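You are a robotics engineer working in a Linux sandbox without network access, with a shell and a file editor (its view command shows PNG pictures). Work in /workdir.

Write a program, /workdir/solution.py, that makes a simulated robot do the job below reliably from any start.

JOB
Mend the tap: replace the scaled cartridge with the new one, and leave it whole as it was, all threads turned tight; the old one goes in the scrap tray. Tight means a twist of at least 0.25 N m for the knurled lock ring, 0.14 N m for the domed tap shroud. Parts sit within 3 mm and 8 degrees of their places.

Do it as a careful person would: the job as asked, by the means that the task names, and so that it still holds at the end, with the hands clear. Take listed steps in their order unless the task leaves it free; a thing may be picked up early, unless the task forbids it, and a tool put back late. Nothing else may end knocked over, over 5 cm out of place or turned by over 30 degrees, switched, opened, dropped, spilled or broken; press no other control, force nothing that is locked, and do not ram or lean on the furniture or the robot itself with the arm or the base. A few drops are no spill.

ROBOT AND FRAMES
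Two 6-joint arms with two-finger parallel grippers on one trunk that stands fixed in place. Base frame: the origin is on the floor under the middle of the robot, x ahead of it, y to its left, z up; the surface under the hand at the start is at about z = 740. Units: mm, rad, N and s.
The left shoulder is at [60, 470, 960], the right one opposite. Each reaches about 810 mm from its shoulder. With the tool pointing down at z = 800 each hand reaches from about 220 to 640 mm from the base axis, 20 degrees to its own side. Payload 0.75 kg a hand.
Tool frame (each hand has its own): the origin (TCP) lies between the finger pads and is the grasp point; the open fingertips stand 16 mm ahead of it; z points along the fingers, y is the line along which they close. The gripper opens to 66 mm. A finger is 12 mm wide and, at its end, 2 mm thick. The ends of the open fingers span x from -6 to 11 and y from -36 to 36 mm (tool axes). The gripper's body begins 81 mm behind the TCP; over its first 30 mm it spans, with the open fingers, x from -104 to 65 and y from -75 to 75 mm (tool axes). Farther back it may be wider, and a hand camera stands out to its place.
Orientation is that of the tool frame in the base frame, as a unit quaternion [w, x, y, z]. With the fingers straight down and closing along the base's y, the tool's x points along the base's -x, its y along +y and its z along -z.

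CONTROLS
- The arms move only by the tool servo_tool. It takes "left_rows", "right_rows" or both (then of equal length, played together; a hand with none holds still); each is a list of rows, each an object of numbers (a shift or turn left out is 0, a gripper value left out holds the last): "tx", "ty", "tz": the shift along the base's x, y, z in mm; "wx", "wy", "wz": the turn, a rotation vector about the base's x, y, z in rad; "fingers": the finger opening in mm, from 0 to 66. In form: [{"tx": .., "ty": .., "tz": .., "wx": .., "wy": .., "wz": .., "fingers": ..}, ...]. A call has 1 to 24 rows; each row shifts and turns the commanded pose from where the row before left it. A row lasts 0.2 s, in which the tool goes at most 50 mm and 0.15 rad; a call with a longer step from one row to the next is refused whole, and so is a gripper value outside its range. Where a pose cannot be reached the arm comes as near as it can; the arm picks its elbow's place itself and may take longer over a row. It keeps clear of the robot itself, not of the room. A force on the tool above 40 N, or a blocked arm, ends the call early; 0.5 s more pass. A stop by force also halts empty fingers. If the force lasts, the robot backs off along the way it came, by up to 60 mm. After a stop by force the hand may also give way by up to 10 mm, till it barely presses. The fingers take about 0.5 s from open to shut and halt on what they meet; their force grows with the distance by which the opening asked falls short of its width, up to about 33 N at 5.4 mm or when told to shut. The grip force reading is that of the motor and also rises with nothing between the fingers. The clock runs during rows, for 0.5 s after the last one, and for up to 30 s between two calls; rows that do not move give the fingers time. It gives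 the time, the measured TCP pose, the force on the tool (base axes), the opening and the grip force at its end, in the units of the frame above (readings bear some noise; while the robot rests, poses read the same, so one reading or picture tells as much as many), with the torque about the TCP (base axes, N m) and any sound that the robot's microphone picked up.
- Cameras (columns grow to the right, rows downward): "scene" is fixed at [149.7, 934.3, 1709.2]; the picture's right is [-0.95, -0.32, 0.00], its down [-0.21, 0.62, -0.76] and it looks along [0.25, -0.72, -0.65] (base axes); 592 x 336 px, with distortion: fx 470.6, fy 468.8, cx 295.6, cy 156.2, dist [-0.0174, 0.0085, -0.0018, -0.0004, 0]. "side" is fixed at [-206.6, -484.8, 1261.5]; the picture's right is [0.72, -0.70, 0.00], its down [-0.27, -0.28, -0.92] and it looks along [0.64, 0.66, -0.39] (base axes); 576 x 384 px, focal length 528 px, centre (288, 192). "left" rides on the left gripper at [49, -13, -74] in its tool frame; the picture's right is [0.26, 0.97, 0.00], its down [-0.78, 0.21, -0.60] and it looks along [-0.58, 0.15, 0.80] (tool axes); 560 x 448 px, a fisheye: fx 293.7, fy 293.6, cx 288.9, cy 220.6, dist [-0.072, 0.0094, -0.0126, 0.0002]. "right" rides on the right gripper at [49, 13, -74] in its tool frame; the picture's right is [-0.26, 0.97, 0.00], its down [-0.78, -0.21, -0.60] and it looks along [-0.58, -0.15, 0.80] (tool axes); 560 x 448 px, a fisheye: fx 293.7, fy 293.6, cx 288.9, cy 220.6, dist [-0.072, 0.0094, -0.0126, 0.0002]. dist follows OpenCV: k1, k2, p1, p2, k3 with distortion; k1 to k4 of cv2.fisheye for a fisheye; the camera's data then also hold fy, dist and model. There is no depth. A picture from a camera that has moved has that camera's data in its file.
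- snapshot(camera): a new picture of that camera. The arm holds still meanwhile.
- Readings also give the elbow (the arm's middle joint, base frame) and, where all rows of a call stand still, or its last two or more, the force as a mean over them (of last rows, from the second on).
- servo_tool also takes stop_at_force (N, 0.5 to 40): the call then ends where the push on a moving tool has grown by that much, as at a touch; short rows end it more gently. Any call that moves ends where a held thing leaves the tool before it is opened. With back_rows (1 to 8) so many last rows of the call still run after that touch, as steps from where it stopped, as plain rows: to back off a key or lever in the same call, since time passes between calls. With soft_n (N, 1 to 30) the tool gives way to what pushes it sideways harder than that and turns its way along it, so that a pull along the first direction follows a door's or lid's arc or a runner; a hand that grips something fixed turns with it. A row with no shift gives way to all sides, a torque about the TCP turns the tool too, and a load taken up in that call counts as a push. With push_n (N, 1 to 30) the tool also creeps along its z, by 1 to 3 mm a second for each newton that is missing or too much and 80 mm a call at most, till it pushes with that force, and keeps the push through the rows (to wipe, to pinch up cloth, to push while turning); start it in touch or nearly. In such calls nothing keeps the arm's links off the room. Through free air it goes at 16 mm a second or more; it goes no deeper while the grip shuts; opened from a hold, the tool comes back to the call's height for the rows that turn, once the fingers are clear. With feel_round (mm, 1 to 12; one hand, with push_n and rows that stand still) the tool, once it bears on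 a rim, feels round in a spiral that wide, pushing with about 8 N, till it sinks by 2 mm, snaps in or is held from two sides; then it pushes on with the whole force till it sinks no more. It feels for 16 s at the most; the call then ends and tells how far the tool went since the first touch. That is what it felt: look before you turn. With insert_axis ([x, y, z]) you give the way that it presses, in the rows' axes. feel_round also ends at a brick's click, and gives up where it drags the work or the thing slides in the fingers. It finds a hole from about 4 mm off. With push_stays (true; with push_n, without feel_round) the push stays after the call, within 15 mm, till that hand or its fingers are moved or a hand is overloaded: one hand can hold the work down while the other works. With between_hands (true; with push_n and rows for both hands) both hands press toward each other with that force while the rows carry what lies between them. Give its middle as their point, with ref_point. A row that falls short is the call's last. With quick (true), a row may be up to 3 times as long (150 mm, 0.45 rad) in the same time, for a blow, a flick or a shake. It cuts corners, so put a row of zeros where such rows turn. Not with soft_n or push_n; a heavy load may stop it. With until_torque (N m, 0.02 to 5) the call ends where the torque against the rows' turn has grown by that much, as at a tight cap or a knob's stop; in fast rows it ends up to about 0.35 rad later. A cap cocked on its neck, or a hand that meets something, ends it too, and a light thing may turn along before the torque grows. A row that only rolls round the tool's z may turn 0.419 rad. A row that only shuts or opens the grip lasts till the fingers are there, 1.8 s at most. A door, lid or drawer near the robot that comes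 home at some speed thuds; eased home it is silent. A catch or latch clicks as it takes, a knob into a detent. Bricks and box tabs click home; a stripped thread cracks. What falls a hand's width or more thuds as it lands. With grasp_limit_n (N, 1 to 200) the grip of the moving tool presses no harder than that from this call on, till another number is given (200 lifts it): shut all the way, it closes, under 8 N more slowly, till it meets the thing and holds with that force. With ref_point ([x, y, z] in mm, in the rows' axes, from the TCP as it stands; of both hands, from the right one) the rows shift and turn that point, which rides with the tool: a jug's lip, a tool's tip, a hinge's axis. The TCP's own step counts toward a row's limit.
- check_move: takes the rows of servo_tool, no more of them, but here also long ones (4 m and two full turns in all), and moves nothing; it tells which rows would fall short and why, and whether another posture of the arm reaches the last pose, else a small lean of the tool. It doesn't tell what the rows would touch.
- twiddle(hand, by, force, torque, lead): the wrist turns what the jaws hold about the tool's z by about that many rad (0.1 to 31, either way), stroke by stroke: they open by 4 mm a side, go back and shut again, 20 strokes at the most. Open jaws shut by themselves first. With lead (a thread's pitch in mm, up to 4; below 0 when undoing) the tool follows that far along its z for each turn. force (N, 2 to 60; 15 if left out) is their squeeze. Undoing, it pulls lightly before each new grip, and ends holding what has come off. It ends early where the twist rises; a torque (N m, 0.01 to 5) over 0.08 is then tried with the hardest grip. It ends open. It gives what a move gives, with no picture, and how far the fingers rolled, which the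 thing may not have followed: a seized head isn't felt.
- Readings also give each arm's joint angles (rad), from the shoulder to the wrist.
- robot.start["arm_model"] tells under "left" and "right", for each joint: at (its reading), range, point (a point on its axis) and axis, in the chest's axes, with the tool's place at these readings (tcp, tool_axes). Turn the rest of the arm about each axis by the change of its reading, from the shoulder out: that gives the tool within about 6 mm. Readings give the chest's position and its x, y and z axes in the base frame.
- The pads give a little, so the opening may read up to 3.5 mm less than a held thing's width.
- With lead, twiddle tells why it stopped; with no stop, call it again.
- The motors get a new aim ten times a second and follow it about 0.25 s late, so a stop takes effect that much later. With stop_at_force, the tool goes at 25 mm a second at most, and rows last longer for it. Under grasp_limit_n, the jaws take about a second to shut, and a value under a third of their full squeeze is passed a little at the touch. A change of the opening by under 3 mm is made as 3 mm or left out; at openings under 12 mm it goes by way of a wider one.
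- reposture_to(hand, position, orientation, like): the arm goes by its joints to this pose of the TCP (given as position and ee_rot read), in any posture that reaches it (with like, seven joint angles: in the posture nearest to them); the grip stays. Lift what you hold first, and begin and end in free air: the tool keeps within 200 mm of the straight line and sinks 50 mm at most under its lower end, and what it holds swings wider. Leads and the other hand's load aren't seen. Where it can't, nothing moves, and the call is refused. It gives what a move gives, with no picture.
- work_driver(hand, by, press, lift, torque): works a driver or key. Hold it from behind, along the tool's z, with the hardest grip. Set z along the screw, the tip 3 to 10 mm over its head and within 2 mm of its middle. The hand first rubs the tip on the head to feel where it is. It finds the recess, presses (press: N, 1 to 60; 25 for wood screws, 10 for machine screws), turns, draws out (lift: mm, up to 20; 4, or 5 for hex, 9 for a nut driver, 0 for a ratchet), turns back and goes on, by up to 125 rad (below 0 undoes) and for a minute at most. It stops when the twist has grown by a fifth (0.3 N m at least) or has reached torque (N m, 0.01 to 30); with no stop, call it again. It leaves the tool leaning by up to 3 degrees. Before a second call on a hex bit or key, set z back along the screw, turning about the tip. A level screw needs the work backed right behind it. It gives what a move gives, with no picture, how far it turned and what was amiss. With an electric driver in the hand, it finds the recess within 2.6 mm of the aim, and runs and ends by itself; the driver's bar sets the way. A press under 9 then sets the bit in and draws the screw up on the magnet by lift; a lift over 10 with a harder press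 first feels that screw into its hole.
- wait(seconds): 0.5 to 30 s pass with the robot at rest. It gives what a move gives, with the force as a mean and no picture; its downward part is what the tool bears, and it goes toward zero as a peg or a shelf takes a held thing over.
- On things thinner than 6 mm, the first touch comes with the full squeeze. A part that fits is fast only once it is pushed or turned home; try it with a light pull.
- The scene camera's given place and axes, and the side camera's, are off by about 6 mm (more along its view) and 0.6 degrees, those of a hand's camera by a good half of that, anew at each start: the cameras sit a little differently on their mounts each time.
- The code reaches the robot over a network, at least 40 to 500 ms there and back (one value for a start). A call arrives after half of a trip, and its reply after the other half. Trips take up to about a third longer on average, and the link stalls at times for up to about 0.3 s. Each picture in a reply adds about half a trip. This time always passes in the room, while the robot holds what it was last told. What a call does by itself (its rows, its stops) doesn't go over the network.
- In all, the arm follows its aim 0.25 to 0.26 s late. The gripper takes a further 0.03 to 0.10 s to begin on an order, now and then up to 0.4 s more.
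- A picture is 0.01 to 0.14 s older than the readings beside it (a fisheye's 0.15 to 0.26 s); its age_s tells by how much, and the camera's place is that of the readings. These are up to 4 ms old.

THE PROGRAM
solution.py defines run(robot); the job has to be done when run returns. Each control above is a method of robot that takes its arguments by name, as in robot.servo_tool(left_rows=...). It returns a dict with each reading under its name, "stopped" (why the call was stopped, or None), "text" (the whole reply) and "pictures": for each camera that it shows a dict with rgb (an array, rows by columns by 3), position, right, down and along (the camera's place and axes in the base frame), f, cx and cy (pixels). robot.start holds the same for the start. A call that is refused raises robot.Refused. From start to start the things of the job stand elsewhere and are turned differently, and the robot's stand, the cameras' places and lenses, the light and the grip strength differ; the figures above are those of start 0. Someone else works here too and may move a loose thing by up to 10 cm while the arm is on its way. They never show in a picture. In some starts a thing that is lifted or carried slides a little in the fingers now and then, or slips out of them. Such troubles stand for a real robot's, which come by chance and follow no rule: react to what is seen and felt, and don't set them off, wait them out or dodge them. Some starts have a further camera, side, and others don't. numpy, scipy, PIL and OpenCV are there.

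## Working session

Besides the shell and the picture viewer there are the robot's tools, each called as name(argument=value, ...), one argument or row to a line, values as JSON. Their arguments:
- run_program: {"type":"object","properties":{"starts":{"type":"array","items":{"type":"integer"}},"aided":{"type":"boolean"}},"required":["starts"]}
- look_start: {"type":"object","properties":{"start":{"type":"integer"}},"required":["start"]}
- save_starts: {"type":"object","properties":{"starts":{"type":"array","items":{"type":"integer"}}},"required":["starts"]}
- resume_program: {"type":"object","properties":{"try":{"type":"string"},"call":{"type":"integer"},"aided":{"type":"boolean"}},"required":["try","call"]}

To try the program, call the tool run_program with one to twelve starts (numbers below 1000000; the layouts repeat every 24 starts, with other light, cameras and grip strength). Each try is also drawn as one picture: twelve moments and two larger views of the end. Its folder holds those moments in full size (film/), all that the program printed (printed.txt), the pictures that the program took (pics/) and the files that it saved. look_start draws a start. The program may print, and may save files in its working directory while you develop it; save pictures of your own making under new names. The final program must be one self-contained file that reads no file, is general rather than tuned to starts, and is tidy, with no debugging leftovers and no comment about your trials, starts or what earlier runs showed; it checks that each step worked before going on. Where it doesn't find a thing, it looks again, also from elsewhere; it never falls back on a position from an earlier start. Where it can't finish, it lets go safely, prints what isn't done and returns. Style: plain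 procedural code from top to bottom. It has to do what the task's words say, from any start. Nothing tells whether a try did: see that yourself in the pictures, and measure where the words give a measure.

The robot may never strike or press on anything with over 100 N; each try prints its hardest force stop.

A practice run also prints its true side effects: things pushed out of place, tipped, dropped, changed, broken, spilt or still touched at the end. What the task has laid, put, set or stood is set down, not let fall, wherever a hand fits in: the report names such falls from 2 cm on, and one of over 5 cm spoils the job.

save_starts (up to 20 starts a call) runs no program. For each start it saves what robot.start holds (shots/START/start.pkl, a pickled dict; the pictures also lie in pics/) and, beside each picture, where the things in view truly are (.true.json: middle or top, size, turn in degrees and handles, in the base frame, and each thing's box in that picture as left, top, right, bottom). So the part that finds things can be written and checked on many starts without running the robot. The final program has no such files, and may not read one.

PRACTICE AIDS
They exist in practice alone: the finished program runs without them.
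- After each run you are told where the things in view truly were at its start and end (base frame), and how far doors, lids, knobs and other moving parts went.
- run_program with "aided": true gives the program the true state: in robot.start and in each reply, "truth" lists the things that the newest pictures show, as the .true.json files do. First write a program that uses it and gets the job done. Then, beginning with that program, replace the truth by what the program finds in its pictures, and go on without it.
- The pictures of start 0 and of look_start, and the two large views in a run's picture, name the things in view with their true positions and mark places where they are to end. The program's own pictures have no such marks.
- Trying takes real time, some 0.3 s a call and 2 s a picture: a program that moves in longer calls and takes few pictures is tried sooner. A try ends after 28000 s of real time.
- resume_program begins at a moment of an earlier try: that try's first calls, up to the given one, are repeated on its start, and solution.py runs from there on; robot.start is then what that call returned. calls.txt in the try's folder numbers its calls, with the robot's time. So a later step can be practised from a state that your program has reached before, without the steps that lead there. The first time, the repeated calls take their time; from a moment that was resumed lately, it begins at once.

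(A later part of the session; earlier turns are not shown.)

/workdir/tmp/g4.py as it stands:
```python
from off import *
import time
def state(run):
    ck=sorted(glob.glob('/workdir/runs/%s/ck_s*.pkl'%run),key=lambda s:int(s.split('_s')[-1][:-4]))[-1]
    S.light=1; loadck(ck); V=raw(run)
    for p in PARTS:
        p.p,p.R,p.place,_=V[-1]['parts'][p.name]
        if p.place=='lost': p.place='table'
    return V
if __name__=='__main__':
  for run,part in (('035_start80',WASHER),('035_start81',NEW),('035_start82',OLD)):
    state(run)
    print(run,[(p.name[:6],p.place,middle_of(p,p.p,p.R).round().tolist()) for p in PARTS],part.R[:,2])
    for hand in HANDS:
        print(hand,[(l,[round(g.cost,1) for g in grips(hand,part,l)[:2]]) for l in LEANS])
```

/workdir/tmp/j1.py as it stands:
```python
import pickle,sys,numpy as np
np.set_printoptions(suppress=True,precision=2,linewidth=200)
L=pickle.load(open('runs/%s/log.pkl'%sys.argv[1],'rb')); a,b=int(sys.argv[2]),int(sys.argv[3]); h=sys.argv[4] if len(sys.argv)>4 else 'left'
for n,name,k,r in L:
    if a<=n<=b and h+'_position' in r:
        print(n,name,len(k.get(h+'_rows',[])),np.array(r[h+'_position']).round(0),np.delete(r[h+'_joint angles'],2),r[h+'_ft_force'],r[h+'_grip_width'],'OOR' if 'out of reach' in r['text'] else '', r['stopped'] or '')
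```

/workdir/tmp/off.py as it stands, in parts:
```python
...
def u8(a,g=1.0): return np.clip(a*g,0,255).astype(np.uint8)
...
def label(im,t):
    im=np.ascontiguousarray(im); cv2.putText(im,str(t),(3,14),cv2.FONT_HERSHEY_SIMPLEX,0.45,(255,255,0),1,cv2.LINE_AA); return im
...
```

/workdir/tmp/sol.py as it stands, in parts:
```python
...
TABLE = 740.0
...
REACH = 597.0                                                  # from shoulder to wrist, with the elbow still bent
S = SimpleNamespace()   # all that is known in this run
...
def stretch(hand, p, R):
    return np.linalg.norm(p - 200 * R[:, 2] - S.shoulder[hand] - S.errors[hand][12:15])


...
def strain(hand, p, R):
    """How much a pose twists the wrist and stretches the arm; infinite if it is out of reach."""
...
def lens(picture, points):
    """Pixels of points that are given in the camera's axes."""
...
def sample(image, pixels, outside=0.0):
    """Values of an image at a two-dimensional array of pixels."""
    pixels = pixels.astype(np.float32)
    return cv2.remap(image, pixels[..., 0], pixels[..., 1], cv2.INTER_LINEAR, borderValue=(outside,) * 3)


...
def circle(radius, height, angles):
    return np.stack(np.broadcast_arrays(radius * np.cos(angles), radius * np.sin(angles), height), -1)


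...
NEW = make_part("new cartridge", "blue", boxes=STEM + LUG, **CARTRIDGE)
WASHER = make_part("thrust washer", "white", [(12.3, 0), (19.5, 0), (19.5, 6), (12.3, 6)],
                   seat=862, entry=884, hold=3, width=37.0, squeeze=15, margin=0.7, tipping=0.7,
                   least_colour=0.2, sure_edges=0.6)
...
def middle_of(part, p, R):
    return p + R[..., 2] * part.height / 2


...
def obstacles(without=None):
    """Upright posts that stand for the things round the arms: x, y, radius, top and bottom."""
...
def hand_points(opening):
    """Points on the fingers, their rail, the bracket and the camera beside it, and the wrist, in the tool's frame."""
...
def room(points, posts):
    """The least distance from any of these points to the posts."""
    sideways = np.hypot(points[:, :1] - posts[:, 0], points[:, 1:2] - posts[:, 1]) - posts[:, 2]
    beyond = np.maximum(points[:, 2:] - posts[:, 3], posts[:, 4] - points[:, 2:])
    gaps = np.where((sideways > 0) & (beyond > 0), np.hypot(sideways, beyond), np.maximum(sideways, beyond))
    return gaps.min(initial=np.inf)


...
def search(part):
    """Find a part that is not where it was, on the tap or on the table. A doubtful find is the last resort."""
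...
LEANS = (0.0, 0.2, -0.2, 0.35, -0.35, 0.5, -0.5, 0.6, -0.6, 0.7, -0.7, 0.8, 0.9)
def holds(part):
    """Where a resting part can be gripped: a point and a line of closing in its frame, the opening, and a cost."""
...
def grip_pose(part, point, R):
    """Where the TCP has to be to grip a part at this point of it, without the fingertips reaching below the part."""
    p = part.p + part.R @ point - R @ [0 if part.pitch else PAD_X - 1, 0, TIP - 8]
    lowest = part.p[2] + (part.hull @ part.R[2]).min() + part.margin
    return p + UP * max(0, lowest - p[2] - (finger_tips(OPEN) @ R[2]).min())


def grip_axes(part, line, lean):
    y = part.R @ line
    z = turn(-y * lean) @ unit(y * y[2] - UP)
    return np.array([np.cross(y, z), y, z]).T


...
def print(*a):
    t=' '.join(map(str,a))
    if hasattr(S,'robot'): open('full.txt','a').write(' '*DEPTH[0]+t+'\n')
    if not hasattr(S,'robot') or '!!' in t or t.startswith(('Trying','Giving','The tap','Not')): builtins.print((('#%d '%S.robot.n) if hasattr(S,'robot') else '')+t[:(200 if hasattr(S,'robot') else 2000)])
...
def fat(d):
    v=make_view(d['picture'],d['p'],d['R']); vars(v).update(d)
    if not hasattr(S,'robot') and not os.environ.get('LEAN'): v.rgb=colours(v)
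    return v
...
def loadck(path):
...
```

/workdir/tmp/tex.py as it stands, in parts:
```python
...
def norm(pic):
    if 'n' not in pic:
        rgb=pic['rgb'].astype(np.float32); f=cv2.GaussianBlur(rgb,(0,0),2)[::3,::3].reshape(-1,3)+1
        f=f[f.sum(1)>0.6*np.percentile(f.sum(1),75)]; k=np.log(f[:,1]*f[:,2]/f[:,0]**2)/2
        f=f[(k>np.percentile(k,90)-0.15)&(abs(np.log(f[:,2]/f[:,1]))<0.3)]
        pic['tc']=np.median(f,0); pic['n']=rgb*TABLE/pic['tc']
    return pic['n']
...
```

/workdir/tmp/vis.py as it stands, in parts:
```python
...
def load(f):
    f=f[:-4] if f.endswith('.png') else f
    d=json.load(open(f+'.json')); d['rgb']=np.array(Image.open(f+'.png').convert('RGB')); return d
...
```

View /workdir/runs/053_start106/film.png

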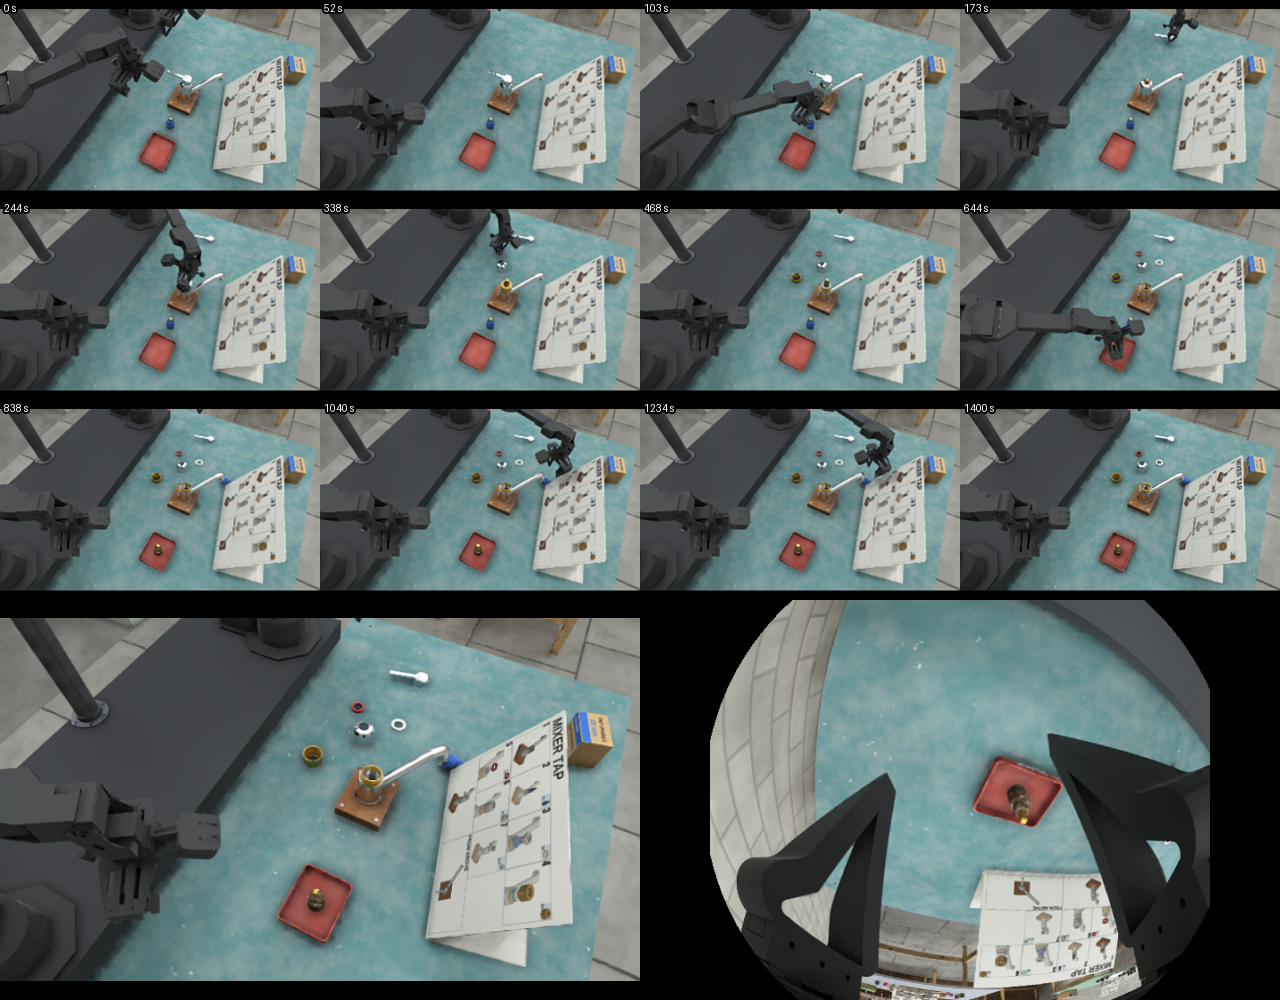

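```bash
cd /workdir; cat > tmp/s1.py <<'E'
import pickle,glob,re,numpy as np
tot=0
for d in sorted(glob.glob('runs/0[2-5]*')):
    try: T=open(d+'/full.txt').read().split('\n'); L={n:(k,r) for n,_,k,r in pickle.load(open(d+'/log.pkl','rb'))}
    except Exception: continue
    tot+=1
    for i,l in enumerate(T):
        m=re.search(r'~#(\d+) stopped in row (\d+) \((\w+) hand\): the held thing left',l)
        if not m: continue
        n=int(m.group(1)); h=m.group(3)
        if n not in L: continue
        part=[re.search(r'(?:pick_up|draw_off|put_on|take_off)\(([a-z ]+)',x).group(1) for x in T[:i] if re.search(r'(?:pick_up|draw_off|put_on|take_off)\(([a-z ]+)',x)]
        nxt=[x for x in T[i:i+25] if ' OK e' in x and 'fit ' in x]
        f=re.search(r'mid (\[.*?\]) tilt (\S+)',nxt[0]) if nxt else None
        print(d[5:],n,(part or ['?'])[-1][:9].ljust(9),np.round(L[n][1][h+'_position']).astype(int),'->',f and f.group(1),f and f.group(2))
print(tot)
E
python tmp/s1.py | cut -c1-120
```

```text
026_start22 302 scaled ca [483 -19 848] -> [416.6 -93.5 757.6] 89.9
028_start56 64 lever     [463 393 906] -> [425.4 353.6 751.9] 178.2
028_start57 462 thrust wa [342 392 854] -> [344.  412.7 743.4] 0.6
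028_start60 641 shroud    [391 296 847] -> [381.2 295.8 763.6] 0.1
041_start87 199 shroud    [219 458 772] -> [218.2 481.6 763.5] 179.5
052_start98 433 new cartr [519 367 887] -> [466.5 375.2 757. ] 90.2
052_start98 680 new cartr [513 401 871] -> [522.3 455.7 756.7] 91.1
052_start98 1764 shroud    [378 286 803] -> [380.9 279.1 763.5] 0.1
053_start104 595 lock ring [316 219 790] -> [308.3 208.  754.3] 0.5
053_start106 431 new cartr [557 396 902] -> [625.4 312.2 756.2] 90.8
053_start107 888 shroud    [394 333 804] -> [395.9 341.9 763.7] 0.1
053_start107 986 shroud    [380 291 804] -> [384.9 298.5 763.6] 0.2
053_start109 568 thrust wa [474 136 945] -> [481.3 133.7 884.3] 12.3
101
```

```bash
cd /workdir; python tmp/j1.py 053_start106 610 624 | cut -c1-150; sed -n 84,90p runs/053_start110/full.txt | cut -c1-150; python tmp/j1.py 053_start110 508 522 | cut -c1-150; sed -n 96,120p runs/053_start111/full.txt | cut -c1-170;  python tmp/j1.py 053_start111 596 603 right | cut -c1-150
```

```text
610 servo_tool 8 [619. 324. 908.] [ 0.27  0.94  0.56 -0.05  1.64 -2.07] [12.6, -3.3, -2.4] 66.0  
611 servo_tool 2 [619. 324. 909.] [ 0.27  0.94  0.56 -0.05  1.64 -2.07] [11.6, -3.4, -2.5] 66.0  
612 servo_tool 5 [621. 324. 844.] [ 0.27  1.03  0.61 -0.05  1.54 -2.06] [-17.3, 5.8, 0.6] 66.0  
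613 servo_tool 1 [621. 324. 844.] [ 0.27  1.03  0.61 -0.05  1.54 -2.06] [-17.3, 4.5, 0.3] 66.0  
615 servo_tool 2 [622. 324. 850.] [ 0.27  1.02  0.61 -0.05  1.54 -2.06] [2.4, -0.9, -4.1] 66.0  
616 servo_tool 18 [624. 322. 883.] [ 0.27  0.97  0.58 -0.04  1.57  0.03] [14.0, -3.3, 1.1] 66.0  
617 servo_tool 1 [624. 321. 883.] [ 0.27  0.97  0.59 -0.04  1.57  0.03] [14.4, -2.8, 0.8] 66.0  
619 servo_tool 2 [620. 322. 883.] [ 0.27  0.97  0.58 -0.04  1.59  0.03] [3.7, -0.6, -4.9] 66.0  
620 servo_tool 18 [628. 320. 915.] [ 0.28  1.05  0.34 -0.07  1.74  2.13] [-8.4, 2.8, -2.5] 66.0  
621 servo_tool 3 [628. 320. 915.] [ 0.28  1.05  0.33 -0.07  1.74  2.13] [-6.8, 2.2, -2.8] 66.0  
622 servo_tool 3 [629. 320. 919.] [ 0.28  1.05  0.32 -0.07  1.75  2.13] [-8.9, 2.8, -0.2] 66.0  
623 servo_tool 2 [629. 320. 920.] [ 0.28  1.05  0.31 -0.07  1.75  2.13] [-9.9, 3.3, -0.3] 66.0  
624 servo_tool 8 [628. 316. 986.] [ 0.29  0.84  0.5  -0.07  1.63  2.15] [21.9, -5.3, 4.2] 66.0  
 fit see_load new cartridge v51 OK e 0.43 c 0.60 mid [518.5 130.7 899.4] tilt 0.2 moved [-0.1 -0.  -0.1] | true d [ 0.1 -0.5 -0.4] tilt 0 dyaw 1
 sink(new cartridge, [519. 128. 881.], R) #492
  -> True z-seat -0.4
 press_home(new cartridge) #505
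     ~#517 stopped in row 16 (left hand): the force on the tool passed its limit at 40 N (the readings are from after the stop); the commanded pose is
 fit found_on_tap new cartridge v54 OK e 0.44 c 0.82 mid [517.7 129.6 865.7] tilt 0.4 moved [-0.4 -0.6  0.7] | true d [-0.1 -0.4 -0.7] tilt 1 dyaw 1
CK s8 529
508 servo_tool 2 [526. 137. 942.] [ 0.63  0.88  0.57 -0.02  1.67  0.61] [1.6, -1.2, 3.1] 0.0  
509 servo_tool 2 [523. 136. 933.] [ 0.63  0.9   0.56 -0.02  1.68  0.61] [-13.9, 9.9, -2.6] 0.0  
510 servo_tool 2 [523. 136. 933.] [ 0.63  0.9   0.56 -0.02  1.68  0.61] [-13.7, 11.1, -3.0] 0.0  
511 servo_tool 5 [523. 133. 920.] [ 0.64  0.92  0.58 -0.02  1.65  0.61] [1.2, 0.3, 4.6] 0.0  
512 servo_tool 6 [524. 134. 920.] [ 0.63  0.91  0.59 -0.02  1.64  0.61] [17.4, -14.0, 2.4] 0.0  
513 servo_tool 8 [525. 133. 920.] [ 0.63  0.92  0.56 -0.02  1.66  0.61] [-11.5, 8.3, 4.5] 0.0  
514 servo_tool 10 [525. 133. 920.] [ 0.63  0.92  0.58 -0.01  1.65  0.61] [7.4, -6.4, 19.4] 0.0  
515 servo_tool 12 [525. 133. 920.] [ 0.63  0.92  0.57 -0.02  1.65  0.61] [11.6, -6.4, 25.5] 0.0  
516 servo_tool 14 [525. 133. 920.] [ 0.63  0.91  0.58 -0.02  1.64  0.61] [-11.3, 8.6, 21.6] 0.0  
517 servo_tool 16 [525. 132. 920.] [ 0.64  0.91  0.59 -0.02  1.63  0.61] [10.1, -6.9, 4.2] 0.0  stopped in row 16 (left hand): the force on the tool p
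518 servo_tool 3 [525. 132. 920.] [ 0.64  0.91  0.59 -0.02  1.63  0.61] [13.5, -10.5, 5.0] 0.0  
519 servo_tool 5 [523. 137. 944.] [ 0.63  0.9   0.53 -0.02  1.71  0.61] [10.1, -8.5, -1.1] 0.0  
520 servo_tool 2 [523. 138. 950.] [ 0.63  0.88  0.54 -0.02  1.7   0.61] [4.9, -4.1, 0.0] 66.0  
521 servo_tool 13 [520. 136. 986.] [ 0.64  0.83  0.52 -0.02  1.72  2.08] [8.7, -5.2, -0.9] 66.0  
522 servo_tool 1 [520. 136. 986.] [ 0.64  0.83  0.52 -0.02  1.72  2.08] [4.9, -3.2, -2.0] 66.0  
 fit see_load new cartridge v56 OK e 0.43 c 0.61 mid [464.7 128.8 900.7] tilt 0.0 moved [-0.3 -0.2  0.1] | true d [0.4 0.1 0.3] tilt 0 dyaw -1
 sink(new cartridge, [466. 127. 881.], R) #507
  -> True z-seat -0.2
 press_home(new cartridge) #517
     ~#528 stopped in row 18 (left hand): the force on the tool passed its limit at 42 N (the readings are from after the stop); the commanded pose is now the measured on
 fit found_on_tap new cartridge v59 OK e 0.44 c 0.84 mid [464.7 128.6 864.5] tilt 0.2 moved [ 0.1 -0.4 -0.5] | true d [0.4 0.3 0.5] tilt 0 dyaw -0
CK s8 540
put_on(thrust washer) #540
 take_off(thrust washer) #540
 ferry(thrust washer) #540
  carry(thrust washer, [[340. 400. 740.] [350.   0. 740.]]) #540
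   pick_up(thrust washer, left lean -0.20 cost 1.8) #540
    fit locate thrust washer v60 OK e 0.81 c 0.93 mid [440.9 222.4 743. ] tilt 0.0 moved [-0.   0.1  0. ] | true d [-0.2 -0.2 -0. ] tilt 0
   set_down(left, [340. 400. 740.]) #556
    !! drop thrust w [-58. 160. 102.]
Trying again: slip.
free_hand(left) #560
search(thrust washer) #564
 fit_near(thrust washer, [ 610 -296]) #586
  fit fit_near thrust washer v69 OK e 0.32 c 0.99 mid [ 625.5 -264.8  759.4] tilt 96.7 moved [ 222.4 -555.9  -85.5] | true d [-53.6 503.5 -16.4] tilt 180
 fit_near(thrust washer, [ 746 -584]) #599
     ~#601 stopped in row 13 (right hand): the force on the tool passed its limit at 40 N (the readings are from after the stop); the commanded pose is now the measured o
Trying again: the right arm did not get where it was sent.
free_hand(right) #601
search(thrust washer) #605
596 servo_tool 2 [ 615. -279.  854.] [ 0.33  0.97  0.69  0.02  1.45 -0.03] [-2.2, -0.9, -5.6] 65.5  
597 servo_tool 18 [ 620. -290.  856.] [0.31 0.99 0.65 0.   1.48 2.07] [-4.0, -2.0, -0.2] 65.5  
598 servo_tool 1 [ 619. -290.  856.] [0.31 0.99 0.65 0.   1.49 2.07] [-13.2, -4.5, -1.6] 65.5  
600 servo_tool 2 [ 619. -291.  856.] [0.31 0.99 0.64 0.   1.49 2.07] [-10.7, -2.5, -0.9] 65.5  
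601 servo_tool 13 [ 713. -538.  856.] [-0.11  1.03  0.61  0.02  1.15  2.08] [26.8, -3.3, -1.5] 65.5  stopped in row 13 (right hand): the force on the 
602 servo_tool 3 [ 713. -538.  857.] [-0.11  1.02  0.61  0.02  1.15  2.08] [22.9, -2.4, -1.3] 65.5  
603 servo_tool 3 [ 713. -538.  857.] [-0.11  1.02  0.61  0.02  1.15  2.08] [23.7, -2.5, -1.8] 65.5  
```

```bash
cd /workdir; sed -n 1,237p src/b_cam.py
```

```text
# ---------------------------------------------------------------- cameras
TABLE_COLOUR = np.float32([100, 145, 150])
CHART_ORIGIN = np.array([160, -380])     # the chart of the table's pattern has one pixel a mm
CHART_SIZE = (600, 980)
ERROR_SPREAD = np.r_[20, 15, 15, 50, 40, 50, [4] * 3, [7] * 3, 15, 15, 5, 8, 8, 1]


def given_pose(picture):
    u, _, v = np.linalg.svd(np.array([picture["right"], picture["down"], picture["along"]], float).T)
    return np.array(picture["position"], float), u @ v


def camera_pose(hand, q, errors):
    p, R = true_pose(hand, q, errors)
    offset, axes = S.mount[hand]
    return p + R @ (offset + errors[6:9]), R @ turn(errors[9:12] / 1000) @ axes


def lens(picture, points):
    """Pixels of points that are given in the camera's axes."""
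    x, y, z = np.moveaxis(np.asarray(points, float), -1, 0)
    k = picture.get("dist", np.zeros(5))
    if picture.get("model") == "fisheye":
        radius = np.hypot(x, y) + 1e-9
        angle = np.minimum(np.arctan2(radius, z), 1.3)
        scale = angle * np.polyval([k[3], k[2], k[1], k[0], 1], angle ** 2) / radius
    else:
        z = np.maximum(z, 1)
        scale = np.polyval([k[1], k[0], 1], np.minimum((x * x + y * y) / z ** 2, 2)) / z
    return np.stack([picture["f"] * x * scale + picture["cx"],
                     picture.get("fy", picture["f"]) * y * scale + picture["cy"]], -1)


def project(view, points):
    return lens(view.picture, (np.asarray(points, float) - view.p) @ view.R)


def sample(image, pixels, outside=0.0):
    """Values of an image at a two-dimensional array of pixels."""
    pixels = pixels.astype(np.float32)
    return cv2.remap(image, pixels[..., 0], pixels[..., 1], cv2.INTER_LINEAR, borderValue=(outside,) * 3)


def blur(image, sigma):
    return cv2.GaussianBlur(image.astype(np.float32), (0, 0), sigma)


def make_view(picture, p, R):
    """A picture with its pose, where it shows the bare table, and the gains that give the table its usual colour."""
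    pixels = blur(picture["rgb"], 2)[::3, ::3].reshape(-1, 3) + 1
    pixels = pixels[pixels.sum(1) > 0.6 * np.percentile(pixels.sum(1), 75)]
    pixels = pixels[abs(np.log(pixels[:, 2] / pixels[:, 1])) < 0.25]
    teal = np.log(pixels[:, 1] * pixels[:, 2] / pixels[:, 0] ** 2) / 2
    gains = TABLE_COLOUR / np.median(pixels[teal > np.percentile(teal, 90) - 0.15], 0)
    r, g, b = np.moveaxis(np.log((blur(picture["rgb"] * gains, 1.5) + 3) / (TABLE_COLOUR + 3)), -1, 0)
    other = (abs(r - (g + b) / 2) > 0.2) | (abs(b - g) > 0.1) | (g < -0.6) | (g > 0.4)
    _, labels, stats, _ = cv2.connectedComponentsWithStats(other.astype(np.uint8))
    specks = (stats[:, cv2.CC_STAT_AREA] < 80)[labels]
    bare = cv2.erode(np.uint8(~other | specks), np.ones((7, 7)), borderType=cv2.BORDER_CONSTANT, borderValue=0)
    return SimpleNamespace(picture=picture, p=p, R=R, gains=gains, bare=bare, maps={})


def colours(view):
    return view.picture["rgb"] * view.gains


def snap(hand):
    picture = S.robot.snapshot(camera=hand)["pictures"][hand]
    p, R = given_pose(picture)
    if hand not in S.mount:
        tcp, axes = read_pose(hand)
        S.mount[hand] = ((p - tcp) @ axes, axes.T @ R)
    offset, axes = S.mount[hand]
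    q = inverse(hand, p - R @ axes.T @ offset, R @ axes.T, joints(hand))
    view = make_view(picture, *camera_pose(hand, q, S.errors[hand]))
    view.hand, view.q, view.opening = hand, q, width_of(hand)
    return view


# ---------------------------------------------------------------- the table's pattern as a ruler
def table_pixels(view):
    """For each cell of the chart its pixel in the view, and how finely the view resolves it."""
    cells = np.stack(np.meshgrid(*(np.arange(0, n, 4) + 1.5 for n in CHART_SIZE), indexing="ij"), -1) + CHART_ORIGIN
    local = (np.dstack([cells, np.full(cells.shape[:2], TABLE)]) - view.p) @ view.R
    distance = np.linalg.norm(local, axis=2)
    grain = distance ** 2 / (view.p[2] - TABLE) / view.picture["f"]
    fineness = (local[..., 2] > 0.5 * distance) * (grain < 2.4) / (0.6 + grain ** 2)
    return (cv2.resize(a.astype(np.float32), CHART_SIZE[::-1]) for a in (lens(view.picture, local), fineness))


def table_pattern(view):
    """The mottling of the bare table as seen from above, and a weight for each cell."""
    pixels, fineness = table_pixels(view)
    mask = ((sample(np.float32(view.bare), pixels) > 0.9) & (fineness > 0.05)).astype(np.float32)
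    grey = sample(blur(np.log(colours(view) @ np.float32([0.5, 0.3, 0.2]) + 5), 0.5), pixels) * mask
    fine, broad = (blur(grey, sigma) / (blur(mask, sigma) + 1e-4) for sigma in (1.2, 5))
    return np.clip(fine - broad, -0.05, 0.08) * mask, fineness * mask


def match_patterns(first, second, reach, half=16, spacing=20):
    """Pairs of table points at which two patterns show the same patch."""
    shared = cv2.blur(((first[1] > 0) & (second[1] > 0)).astype(np.float32), (2 * half + 1,) * 2)
    wide, pairs = half + reach, []
    for i, j in np.argwhere(shared[wide:-wide:spacing, wide:-wide:spacing] > 0.93) * spacing + wide:
        score = cv2.matchTemplate(second[0][i - wide:i + wide + 1, j - wide:j + wide + 1],
                                  first[0][i - half:i + half + 1, j - half:j + half + 1], cv2.TM_CCOEFF_NORMED)
        a, b = np.unravel_index(score.argmax(), score.shape)
        if score[a, b] < 0.5 or not (0 < a < 2 * reach and 0 < b < 2 * reach):
            continue
        shift = [k - reach + (s[2] - s[0]) / (2 * (2 * s[1] - s[0] - s[2]) + 1e-9)
                 for k, s in ((a, score[a - 1:a + 2, b]), (b, score[a, b - 1:b + 2]))]
        pairs.append([[i, j], [i + shift[0], j + shift[1]]])
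    pairs = np.reshape(pairs, (-1, 2, 2)) + CHART_ORIGIN
    return np.dstack([pairs, np.full((len(pairs), 2), TABLE)])


def on_table(p, R, rays):
    rays = rays @ R.T
    return (p + rays * (TABLE - p[2]) / rays[:, 2:])[:, :2]


def robust_fit(misfit, prior, start, scales):
    """Least squares in which misfits beyond a scale, which shrinks from round to round, count little."""
    x = np.array(start, float)
    for scale in scales:
        r = np.r_[misfit(x), prior(x)]
        slopes = np.array([np.r_[misfit(x + step), prior(x + step)] - r for step in np.eye(len(x)) * 1e-3]).T * 1e3
        weight = 1 / (1 + (r / scale) ** 2)
        weight[len(r) - len(prior(x)):] = 1
        x -= np.linalg.solve(slopes.T @ (slopes * weight[:, None]) + 1e-9 * np.eye(len(x)), slopes.T @ (weight * r))
    return x


def tie_views(view, others, reach, count=4):
    """Lines of sight to the same table points, between a view and those that overlap it most."""
    pattern = table_pattern(view)
    candidates, ties = ((other, table_pattern(other)) for other in others), []
    for other, second in nlargest(count, candidates, key=lambda pair: np.count_nonzero(pattern[1] * pair[1][1])):
        pairs = match_patterns(pattern, second, reach, spacing=28)
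        ties.append((view, other, (pairs[:, 0] - view.p) @ view.R, (pairs[:, 1] - other.p) @ other.R))
    return ties


def finger_edges(hand, views):
    """Lines of sight to the end edges of the open fingers, each with the side that it belongs to."""
    grey = blur(np.percentile([colours(view).mean(2) for view in views], 60, axis=0), 0.8)
    offset, axes = S.mount[hand]
    errors, found = S.errors[hand], []
    offset, axes = offset + errors[6:9], turn(errors[9:12] / 1000) @ axes
    for side in (-1, 1):
        x, y = np.meshgrid(np.linspace(1.5, 5.5, 5), side * np.arange(29, 38, 0.05), indexing="ij")
        rays = (np.dstack([x, y, np.full(x.shape, TIP)]) - offset) @ axes
        profile = sample(grey, lens(views[0].picture, rays)).mean(0)
        fall = np.clip(profile[:-8] - profile[8:], 0, None)
        fall = np.clip(fall - 0.6 * fall.max(), 0, None)
        found.append((side, rays[2, 4 + int(round(fall @ np.arange(len(fall)) / (fall.sum() + 1e-9)))]))
    return found


def tie_gaps(ties, poses):
    """How far apart tied lines of sight meet the table, if some views had these poses."""
    def hits(view, rays):
        return on_table(*poses.get(id(view), (view.p, view.R)), rays)

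    return np.concatenate([hits(a, rays_a) - hits(b, rays_b) for a, b, rays_a, rays_b in ties]).ravel()


def fit_errors(hand, views, ties, edges, scales):
    """Find the arm's errors from the table points that its views share."""
    def misfit(errors):
        return tie_gaps(ties, {id(view): camera_pose(hand, view.q, errors) for view in views})

    def prior(errors):
        offset, axes = S.mount[hand][0] + errors[6:9], turn(errors[9:12] / 1000) @ S.mount[hand][1]
        gaps = [offset[1] + (axes @ ray)[1] * (TIP - offset[2]) / (axes @ ray)[2] - side * views[0].opening / 2
                for side, ray in edges]
        return np.r_[1.5 * errors / ERROR_SPREAD, 6 * np.array(gaps)]

    S.errors[hand] = robust_fit(misfit, prior, S.errors[hand], scales)
    for view in views:
        view.p, view.R = camera_pose(hand, view.q, S.errors[hand])


def survey(hand, poses):
    """Take pictures from these poses and refine the arm's errors with each."""
    views = [view for view in S.views if view.hand == hand]
    for p, R in poses:
        move(hand, p, R, rest=3)
        view = snap(hand)
        S.ties[hand] += tie_views(view, views, 26)
        S.views.append(view)
        views.append(view)
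        if S.ties[hand]:
            fit_errors(hand, views, S.ties[hand], [], (10, 5, 3, 1.5, 1))


def finish_survey(hand):
    """Match an arm's views closely with each other and the other arm's, bring in its fingertips, draw the chart."""
    views = [view for view in S.views if view.hand == hand]
    foreign = [view for view in S.views if view.hand != hand]
    for reach, far, scales in ((8, 45, (30, 15, 8, 4, 2, 1)), (4, 8, (2, 1, 0.5, 0.5))):
        own = [tie for view in views for tie in tie_views(view, [v for v in views if v is not view], reach)]
        shared = [tie for view in views for tie in tie_views(view, foreign, far, 2)]
        fit_errors(hand, views, own + shared, finger_edges(hand, views), scales)
    for ties in (own, shared) if foreign else (own,):
        agreeing = abs(tie_gaps(ties, {})) < 0.8
        if agreeing.sum() < max(100, 0.6 * len(agreeing)):
            raise Trouble("the %s arm could not be measured against the table" % hand)
    total, weights = sum(np.array([pattern * weight, weight]) for pattern, weight in map(table_pattern, S.views))
    S.chart = (total / (weights + 1e-9), weights)


def look(hand):
    """A new picture from the hand, once it is still, with its pose refined against the chart."""
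    servo(hand, [{}])
    view = snap(hand)
    pairs = match_patterns(table_pattern(view), S.chart, 7, spacing=14)
    if len(pairs) >= 8:
        rays = (pairs[:, 0] - view.p) @ view.R
        drift = robust_fit(
            lambda x: (on_table(view.p + x[:3], turn(x[3:] / 1000) @ view.R, rays) - pairs[:, 1, :2]).ravel(),
            lambda x: x * [1, 1, 1, 0.3, 0.3, 0.3], np.zeros(6), (3, 1, 0.5, 0.5))
        view.p, view.R = view.p + drift[:3], turn(drift[3:] / 1000) @ view.R
    return view


def begin(robot):
    S.robot, S.reading = robot, robot.start
    chest = np.array(robot.start["chest position"], float).round()
    S.shoulder = {hand: chest + robot.start["arm_model"][hand]["point"][1] for hand in HANDS}
    S.errors = {hand: np.zeros(18) for hand in HANDS}
    S.aim = {hand: joints(hand) for hand in HANDS}
    S.ties = {hand: [] for hand in HANDS}
    S.load = {hand: None for hand in HANDS}
    S.mount, S.views, S.working, S.tray, S.snapped, S.misses = {}, [], "left", None, False, 0
```

```bash
cd /workdir/tmp; cat > w5.py <<'E'
from g4 import *
ims=[]
for run,part in (('053_start106',NEW),('053_start111',WASHER)):
    V=state(run); print(run,S.axis,middle_of(part,part.p,part.R),part.R[:,2])
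    for v in V[-3:]:
        v=fat(v); ims.append(label(u8(v.picture['rgb']),run))
    posts=obstacles(part); best=[]
    for lean in LEANS:
        for point,line,width,cost in holds(part):
            R=grip_axes(part,line,lean); p=grip_pose(part,point,R)
            if abs(R[2,1])<0.5 and stretch('left',p,R)<REACH-12 and np.isfinite(strain('left',p,R)):
                best.append((room(p+hand_points(width+11)@R.T,posts),lean,R[:,2].round(2),R[:,1].round(2)))
    for b in sorted(best,key=lambda b:-b[0])[:5]: print(b)
Image.fromarray(np.vstack([np.hstack(ims[:3]),np.hstack(ims[3:])])).save('g1.png')
E
python w5.py
```

```text
053_start106 [467.34 127.32] [625.15 312.25 756.05] [ 1.   -0.03 -0.04]
(np.float64(1.0843263213340606), 0.0, array([-0.01, -0.38, -0.92]), array([ 0.01,  0.92, -0.38]))
(np.float64(-0.9252918963505952), 0.35, array([ 0.34, -0.36, -0.87]), array([ 0.01,  0.92, -0.38]))
(np.float64(-4.653892624242083), 0.2, array([ 0.21,  0.18, -0.96]), array([0.04, 0.98, 0.19]))
(np.float64(-5.221961603241539), 0.5, array([ 0.47, -0.34, -0.81]), array([ 0.01,  0.92, -0.38]))
(np.float64(-5.364426837628798), 0.2, array([ 0.19, -0.38, -0.91]), array([ 0.01,  0.92, -0.38]))
053_start111 [464.63 128.95] [572.4  238.46 743.  ] [0. 0. 1.]
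(np.float64(-3.249728046347821), 0.2, array([-0.11, -0.17, -0.98]), array([ 0.84, -0.54,  0.  ]))
(np.float64(-4.438051482494419), 0.2, array([-0.14, -0.14, -0.98]), array([ 0.72, -0.69,  0.  ]))
(np.float64(-5.26873460124634), -0.35, array([-0.19, -0.29, -0.94]), array([-0.84,  0.54,  0.  ]))
(np.float64(-5.3445881599339415), -0.2, array([-0.14, -0.14, -0.98]), array([-0.72,  0.69,  0.  ]))
(np.float64(-5.89891002758314), -0.2, array([-0.11, -0.17, -0.98]), array([-0.84,  0.54,  0.  ]))
```

View /workdir/tmp/g1.png

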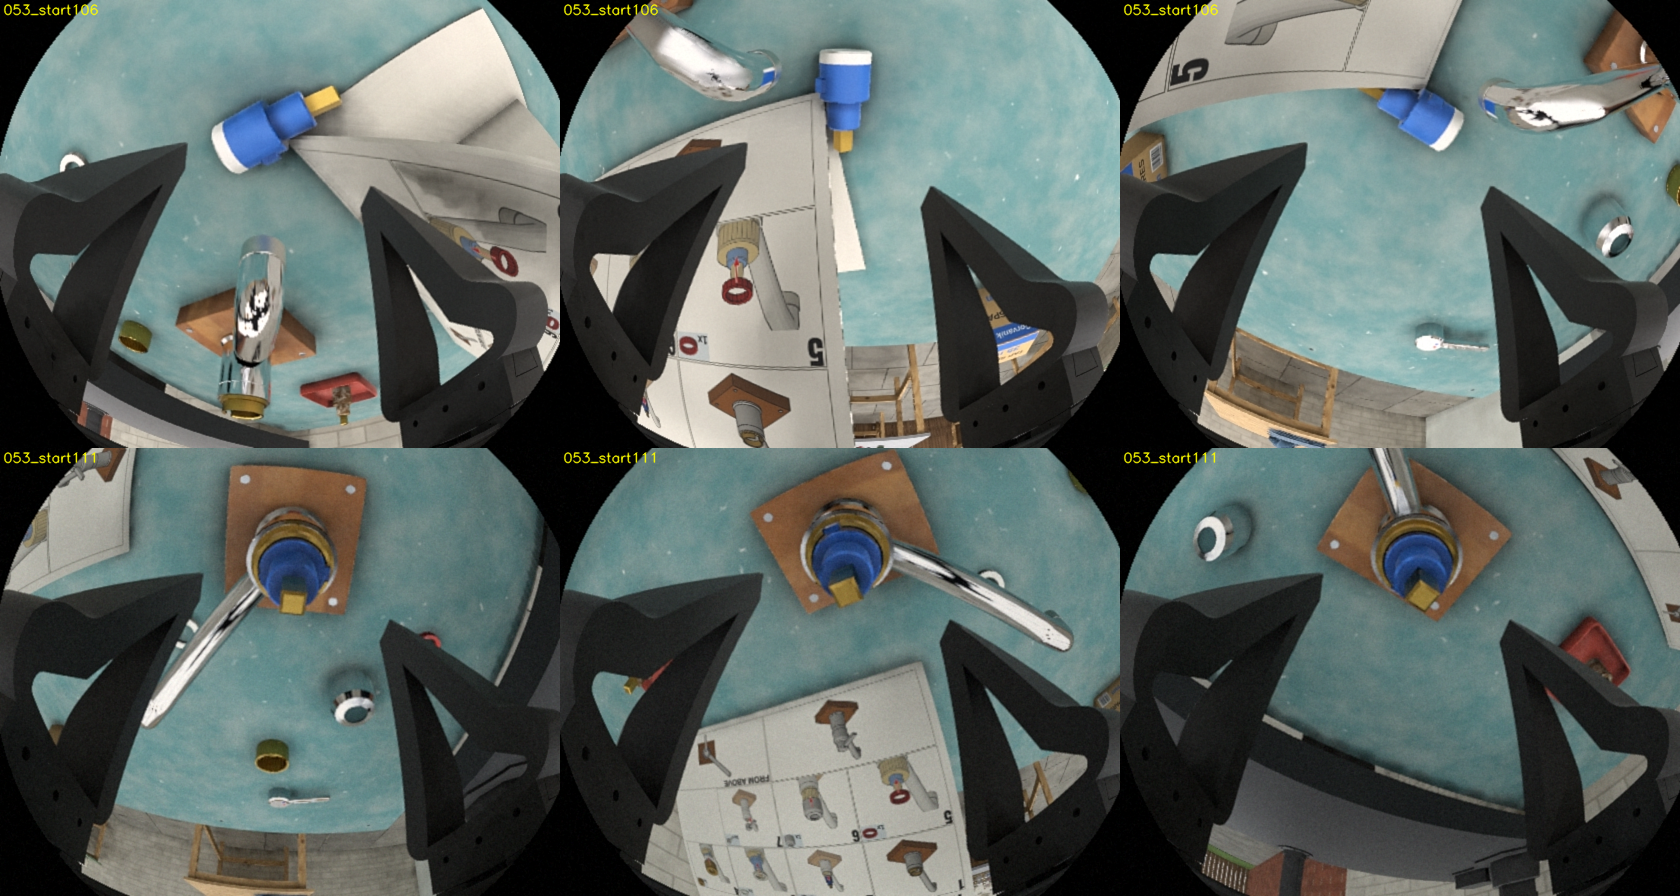

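View /workdir/runs/053_start111/film.png

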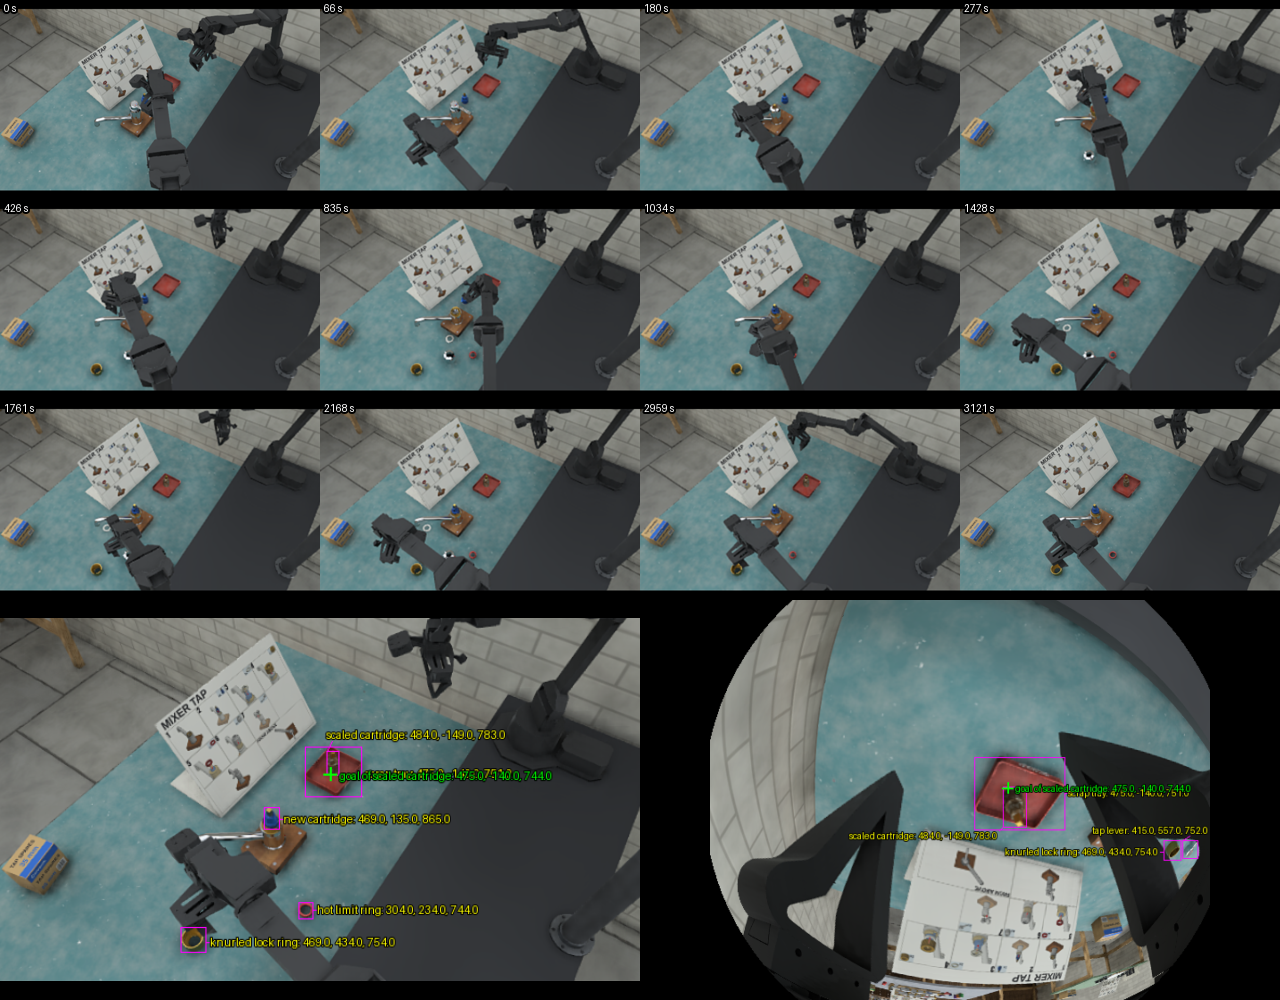

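```bash
cd /workdir; python - <<'E'
import json,glob
for n in range(24):
    T={}
    for f in glob.glob('shots/%d/**/*.true.json'%n,recursive=True):
        d=json.load(open(f))
        for t in (d if isinstance(d,list) else d.get('things',d.get('truth',[]))):
            T[t['name']]=t
    print(n,[(k[:14],[round(x) for x in t.get('centre',t.get('top',[0]))],t.get('size'),t.get('yaw')) for k,t in T.items() if not any(w in k for w in('shroud','lever','scrap','new cart'))])
E
python tmp/j1.py 053_start111 564 612 right | cut -c1-130 | sed -n 1,60p | awk 'NR%3==0'
```

```text
0 []
1 []
2 [('tap leaflet', [710, 14, 873], [420.0, 193.0, 265.0], -104.0)]
3 []
4 []
5 []
6 []
7 []
8 []
9 []
10 [('tap leaflet', [753, 118, 873], [420.0, 193.0, 265.0], -79.0)]
11 []
12 []
13 []
14 []
15 []
16 []
17 []
18 []
19 []
20 [('tap leaflet', [675, 57, 873], [420.0, 193.0, 265.0], -90.0)]
21 [('tap leaflet', [723, -81, 873], [420.0, 193.0, 265.0], -105.0)]
22 []
23 []
566 servo_tool 0 [ 304. -295. 1044.] [ 0.61 -0.21  1.85  0.02  1.47 -0.04] [-0.3, 0.7, 0.2] 65.5  
570 servo_tool 0 [ 304. -295. 1044.] [ 0.61 -0.21  1.85  0.02  1.47 -0.04] [-0.4, 0.1, 0.2] 65.5  
574 servo_tool 0 [ 304. -295. 1044.] [ 0.61 -0.21  1.85  0.02  1.47 -0.04] [0.6, 0.8, -0.7] 65.5  
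578 servo_tool 0 [ 304. -295. 1044.] [ 0.61 -0.21  1.85  0.02  1.47 -0.04] [1.0, 0.2, 0.4] 65.5  
583 servo_tool 0 [ 304. -295. 1044.] [ 0.61 -0.21  1.85  0.02  1.47 -0.04] [-0.3, 0.3, 0.4] 65.5  
587 servo_tool 0 [ 304. -295. 1044.] [ 0.61 -0.21  1.85  0.02  1.47 -0.04] [-0.5, 0.7, 0.5] 65.5  
590 servo_tool 18 [ 622. -294.  852.] [ 0.3   0.98  0.68  0.01  1.45 -2.13] [-20.2, -6.8, 0.3] 65.3  
594 servo_tool 1 [ 615. -279.  843.] [ 0.33  0.99  0.69  0.02  1.44 -0.04] [18.0, 6.2, 0.9] 65.5  
598 servo_tool 1 [ 619. -290.  856.] [0.31 0.99 0.65 0.   1.49 2.07] [-13.2, -4.5, -1.6] 65.5  
602 servo_tool 3 [ 713. -538.  857.] [-0.11  1.02  0.61  0.02  1.15  2.08] [22.9, -2.4, -1.3] 65.5  
605 servo_tool 8 [ 690. -536.  930.] [-0.11  0.84  0.72  0.01  1.22  2.08] [18.5, -3.1, -0.9] 65.5  
608 servo_tool 12 [ 307. -297. 1048.] [ 0.59 -0.2   1.84  0.02  1.49 -0.07] [6.9, 5.2, 2.8] 65.5  
611 servo_tool 0 [ 307. -297. 1048.] [ 0.6  -0.2   1.84  0.02  1.49 -0.07] [5.5, 3.0, 1.8] 65.5  
```

```bash
cd /workdir; cat src/c_see.py | sed -n 1,75p; cat > tmp/w6.py <<'E'
from off import *
O=np.array([100,-800]); G=5; N=(170,340)
cells=np.dstack([np.moveaxis(np.indices(N),0,-1)*G+O,np.full(N,TABLE)])
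def seen(v):
    local=(cells-v.p)@v.R
    return (sample(np.float32(v.bare),lens(v.picture,local))>0.9)&(local[...,2]>0.4*np.linalg.norm(local,axis=2))
ims=[]
for run in ['053_start%d'%k for k in range(104,112)]+['052_start%d'%k for k in range(96,104)]:
    vars(S).clear(); loadck('/workdir/runs/%s/ck_s0.pkl'%run)
    n=sum(seen(v).astype(int) for v in S.views)
    bare=n>0
    unknown=cv2.morphologyEx(np.uint8(~bare),cv2.MORPH_OPEN,np.ones((33,33)))
    im=np.zeros((*N,3),np.uint8); im[n>0]=(0,100,100); im[n>1]=(0,150,150); im[unknown>0]=(200,60,60)
    for x,y,*_ in obstacles(): cv2.circle(im,(int((y-O[1])/G),int((x-O[0])/G)),0,(255,255,0),-1)
    ims.append(label(im[::-1,::-1],run))
Image.fromarray(np.vstack([np.hstack(ims[i:i+4]) for i in range(0,16,4)])).save('g1.png')
E
cd tmp; python w6.py
```

```text
# ---------------------------------------------------------------- the tap's block and the tray
BLOCK_TOP = 768.0
BLOCK_HALF = np.array([54, 64])
SCREWS = np.array([[42, 52, 0], [42, -52, 0], [-42, 52, 0], [-42, -52, 0]])
TRAY_RIM, TRAY_FLOOR = 762.0, 744.0
TRAY_HALF = np.array([65, 55])


def ramp(value, low, high):
    return np.clip((value - low) / (high - low), 0, 1)


def likeness(view, colour):
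    """For each pixel how much it looks like this colour."""
    if colour not in view.maps:
        r, g, b = np.moveaxis(np.log((blur(colours(view), 0.8) + 8) / 153), -1, 0)
        warm, yellow = r - g, g - b
        grey = ramp(warm, -0.25, -0.17) * ramp(warm, 0.06, -0.02) * ramp(abs(yellow + 0.03), 0.14, 0.08)
        view.maps[colour] = dict(
            red=ramp(warm, 0.3, 0.45) * ramp(yellow, 0.22, 0.14),
            blue=ramp(yellow, -0.2, -0.35),
            brass=ramp(yellow, 0.08, 0.18) * ramp(yellow - 1.5 * warm, 0.2, 0.35),
            brown=(ramp(yellow - 0.3 * warm, 0.03, 0.1) * ramp(warm, -0.15, -0.03)
                   * ramp(yellow - 1.5 * warm, 0.45, 0.3)),
            white=np.maximum(grey * ramp(g, 0.0, 0.2), ramp(r, 0.05, 0.15) * ramp(b, 0.15, 0.3)),
            chrome=np.maximum(grey * ramp(g, -1.0, -0.7), ramp(r, 0.0, 0.1) * ramp(b, 0.15, 0.3)))[colour]
    return view.maps[colour]


def plan(view, image, centre, z, half, grain):
    """An image of a view as seen from above on a level plane, with x along the rows and y along the columns."""
    steps = np.arange(-half, half + grain / 2, grain)
    points = np.stack(np.broadcast_arrays(centre[0] + steps[:, None], centre[1] + steps, z), -1)
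    ahead = (points - view.p) @ view.R[:, 2] > 0.35 * np.linalg.norm(points - view.p, axis=2)
    return sample(image, project(view, points)) * ahead


def colour_plan(views, colour, centre, z, half, grain):
    """The share of the views of each cell of a plan in which it has this colour."""
    found = sum(plan(view, likeness(view, colour) * unhidden(view), centre, z, half, grain) for view in views)
    return found / np.maximum(sum(plan(view, unhidden(view), centre, z, half, grain) for view in views), 1)


def peak(score, centre, grain):
    """Where a plan's score is highest, finer than its grain, and how high."""
    i, j = np.clip(np.unravel_index(score.argmax(), score.shape), 1, np.array(score.shape) - 2)
    fine = [np.clip((s[2] - s[0]) / (2 * (2 * s[1] - s[0] - s[2]) + 1e-9), -1, 1)
            for s in (score[i - 1:i + 2, j], score[i, j - 1:j + 2])]
    return np.asarray(centre[:2]) + (np.array([i, j]) + fine - (np.array(score.shape) - 1) / 2) * grain, score[i, j]


def ring_mean(image, inner, outer, grain):
    """For each cell of a plan the mean over a ring round it."""
    steps = np.arange(-int(outer / grain) - 1, int(outer / grain) + 2) * grain
    radius = np.hypot(steps[:, None], steps)
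    kernel = np.clip(np.minimum(radius - inner if inner else outer, outer - radius) / grain + 0.5, 0, 1)
    return cv2.filter2D(image.astype(np.float32), -1, kernel / kernel.sum(), borderType=cv2.BORDER_CONSTANT)


def shifted(image, offset, grain):
    """A plan in which each cell holds what lies at this offset from it."""
    matrix = np.float32([[1, 0, -offset[1] / grain], [0, 1, -offset[0] / grain]])
    return cv2.warpAffine(image, matrix, image.shape[::-1])


def find_block(views):
    """Roughly where the tap's wooden block stands, or None."""
    centre = (440, 100)
    xy, score = peak(ring_mean(colour_plan(views, "brown", centre, BLOCK_TOP, 279, 3), 25, 66, 3), centre, 3)
    return xy if score > 0.3 else None


def find_tap(views, near):
    """The tap's axis and its turn (but for a half turn), from the four screws of its block, or None."""
    def screw_marks(view, centre, half, grain):
```

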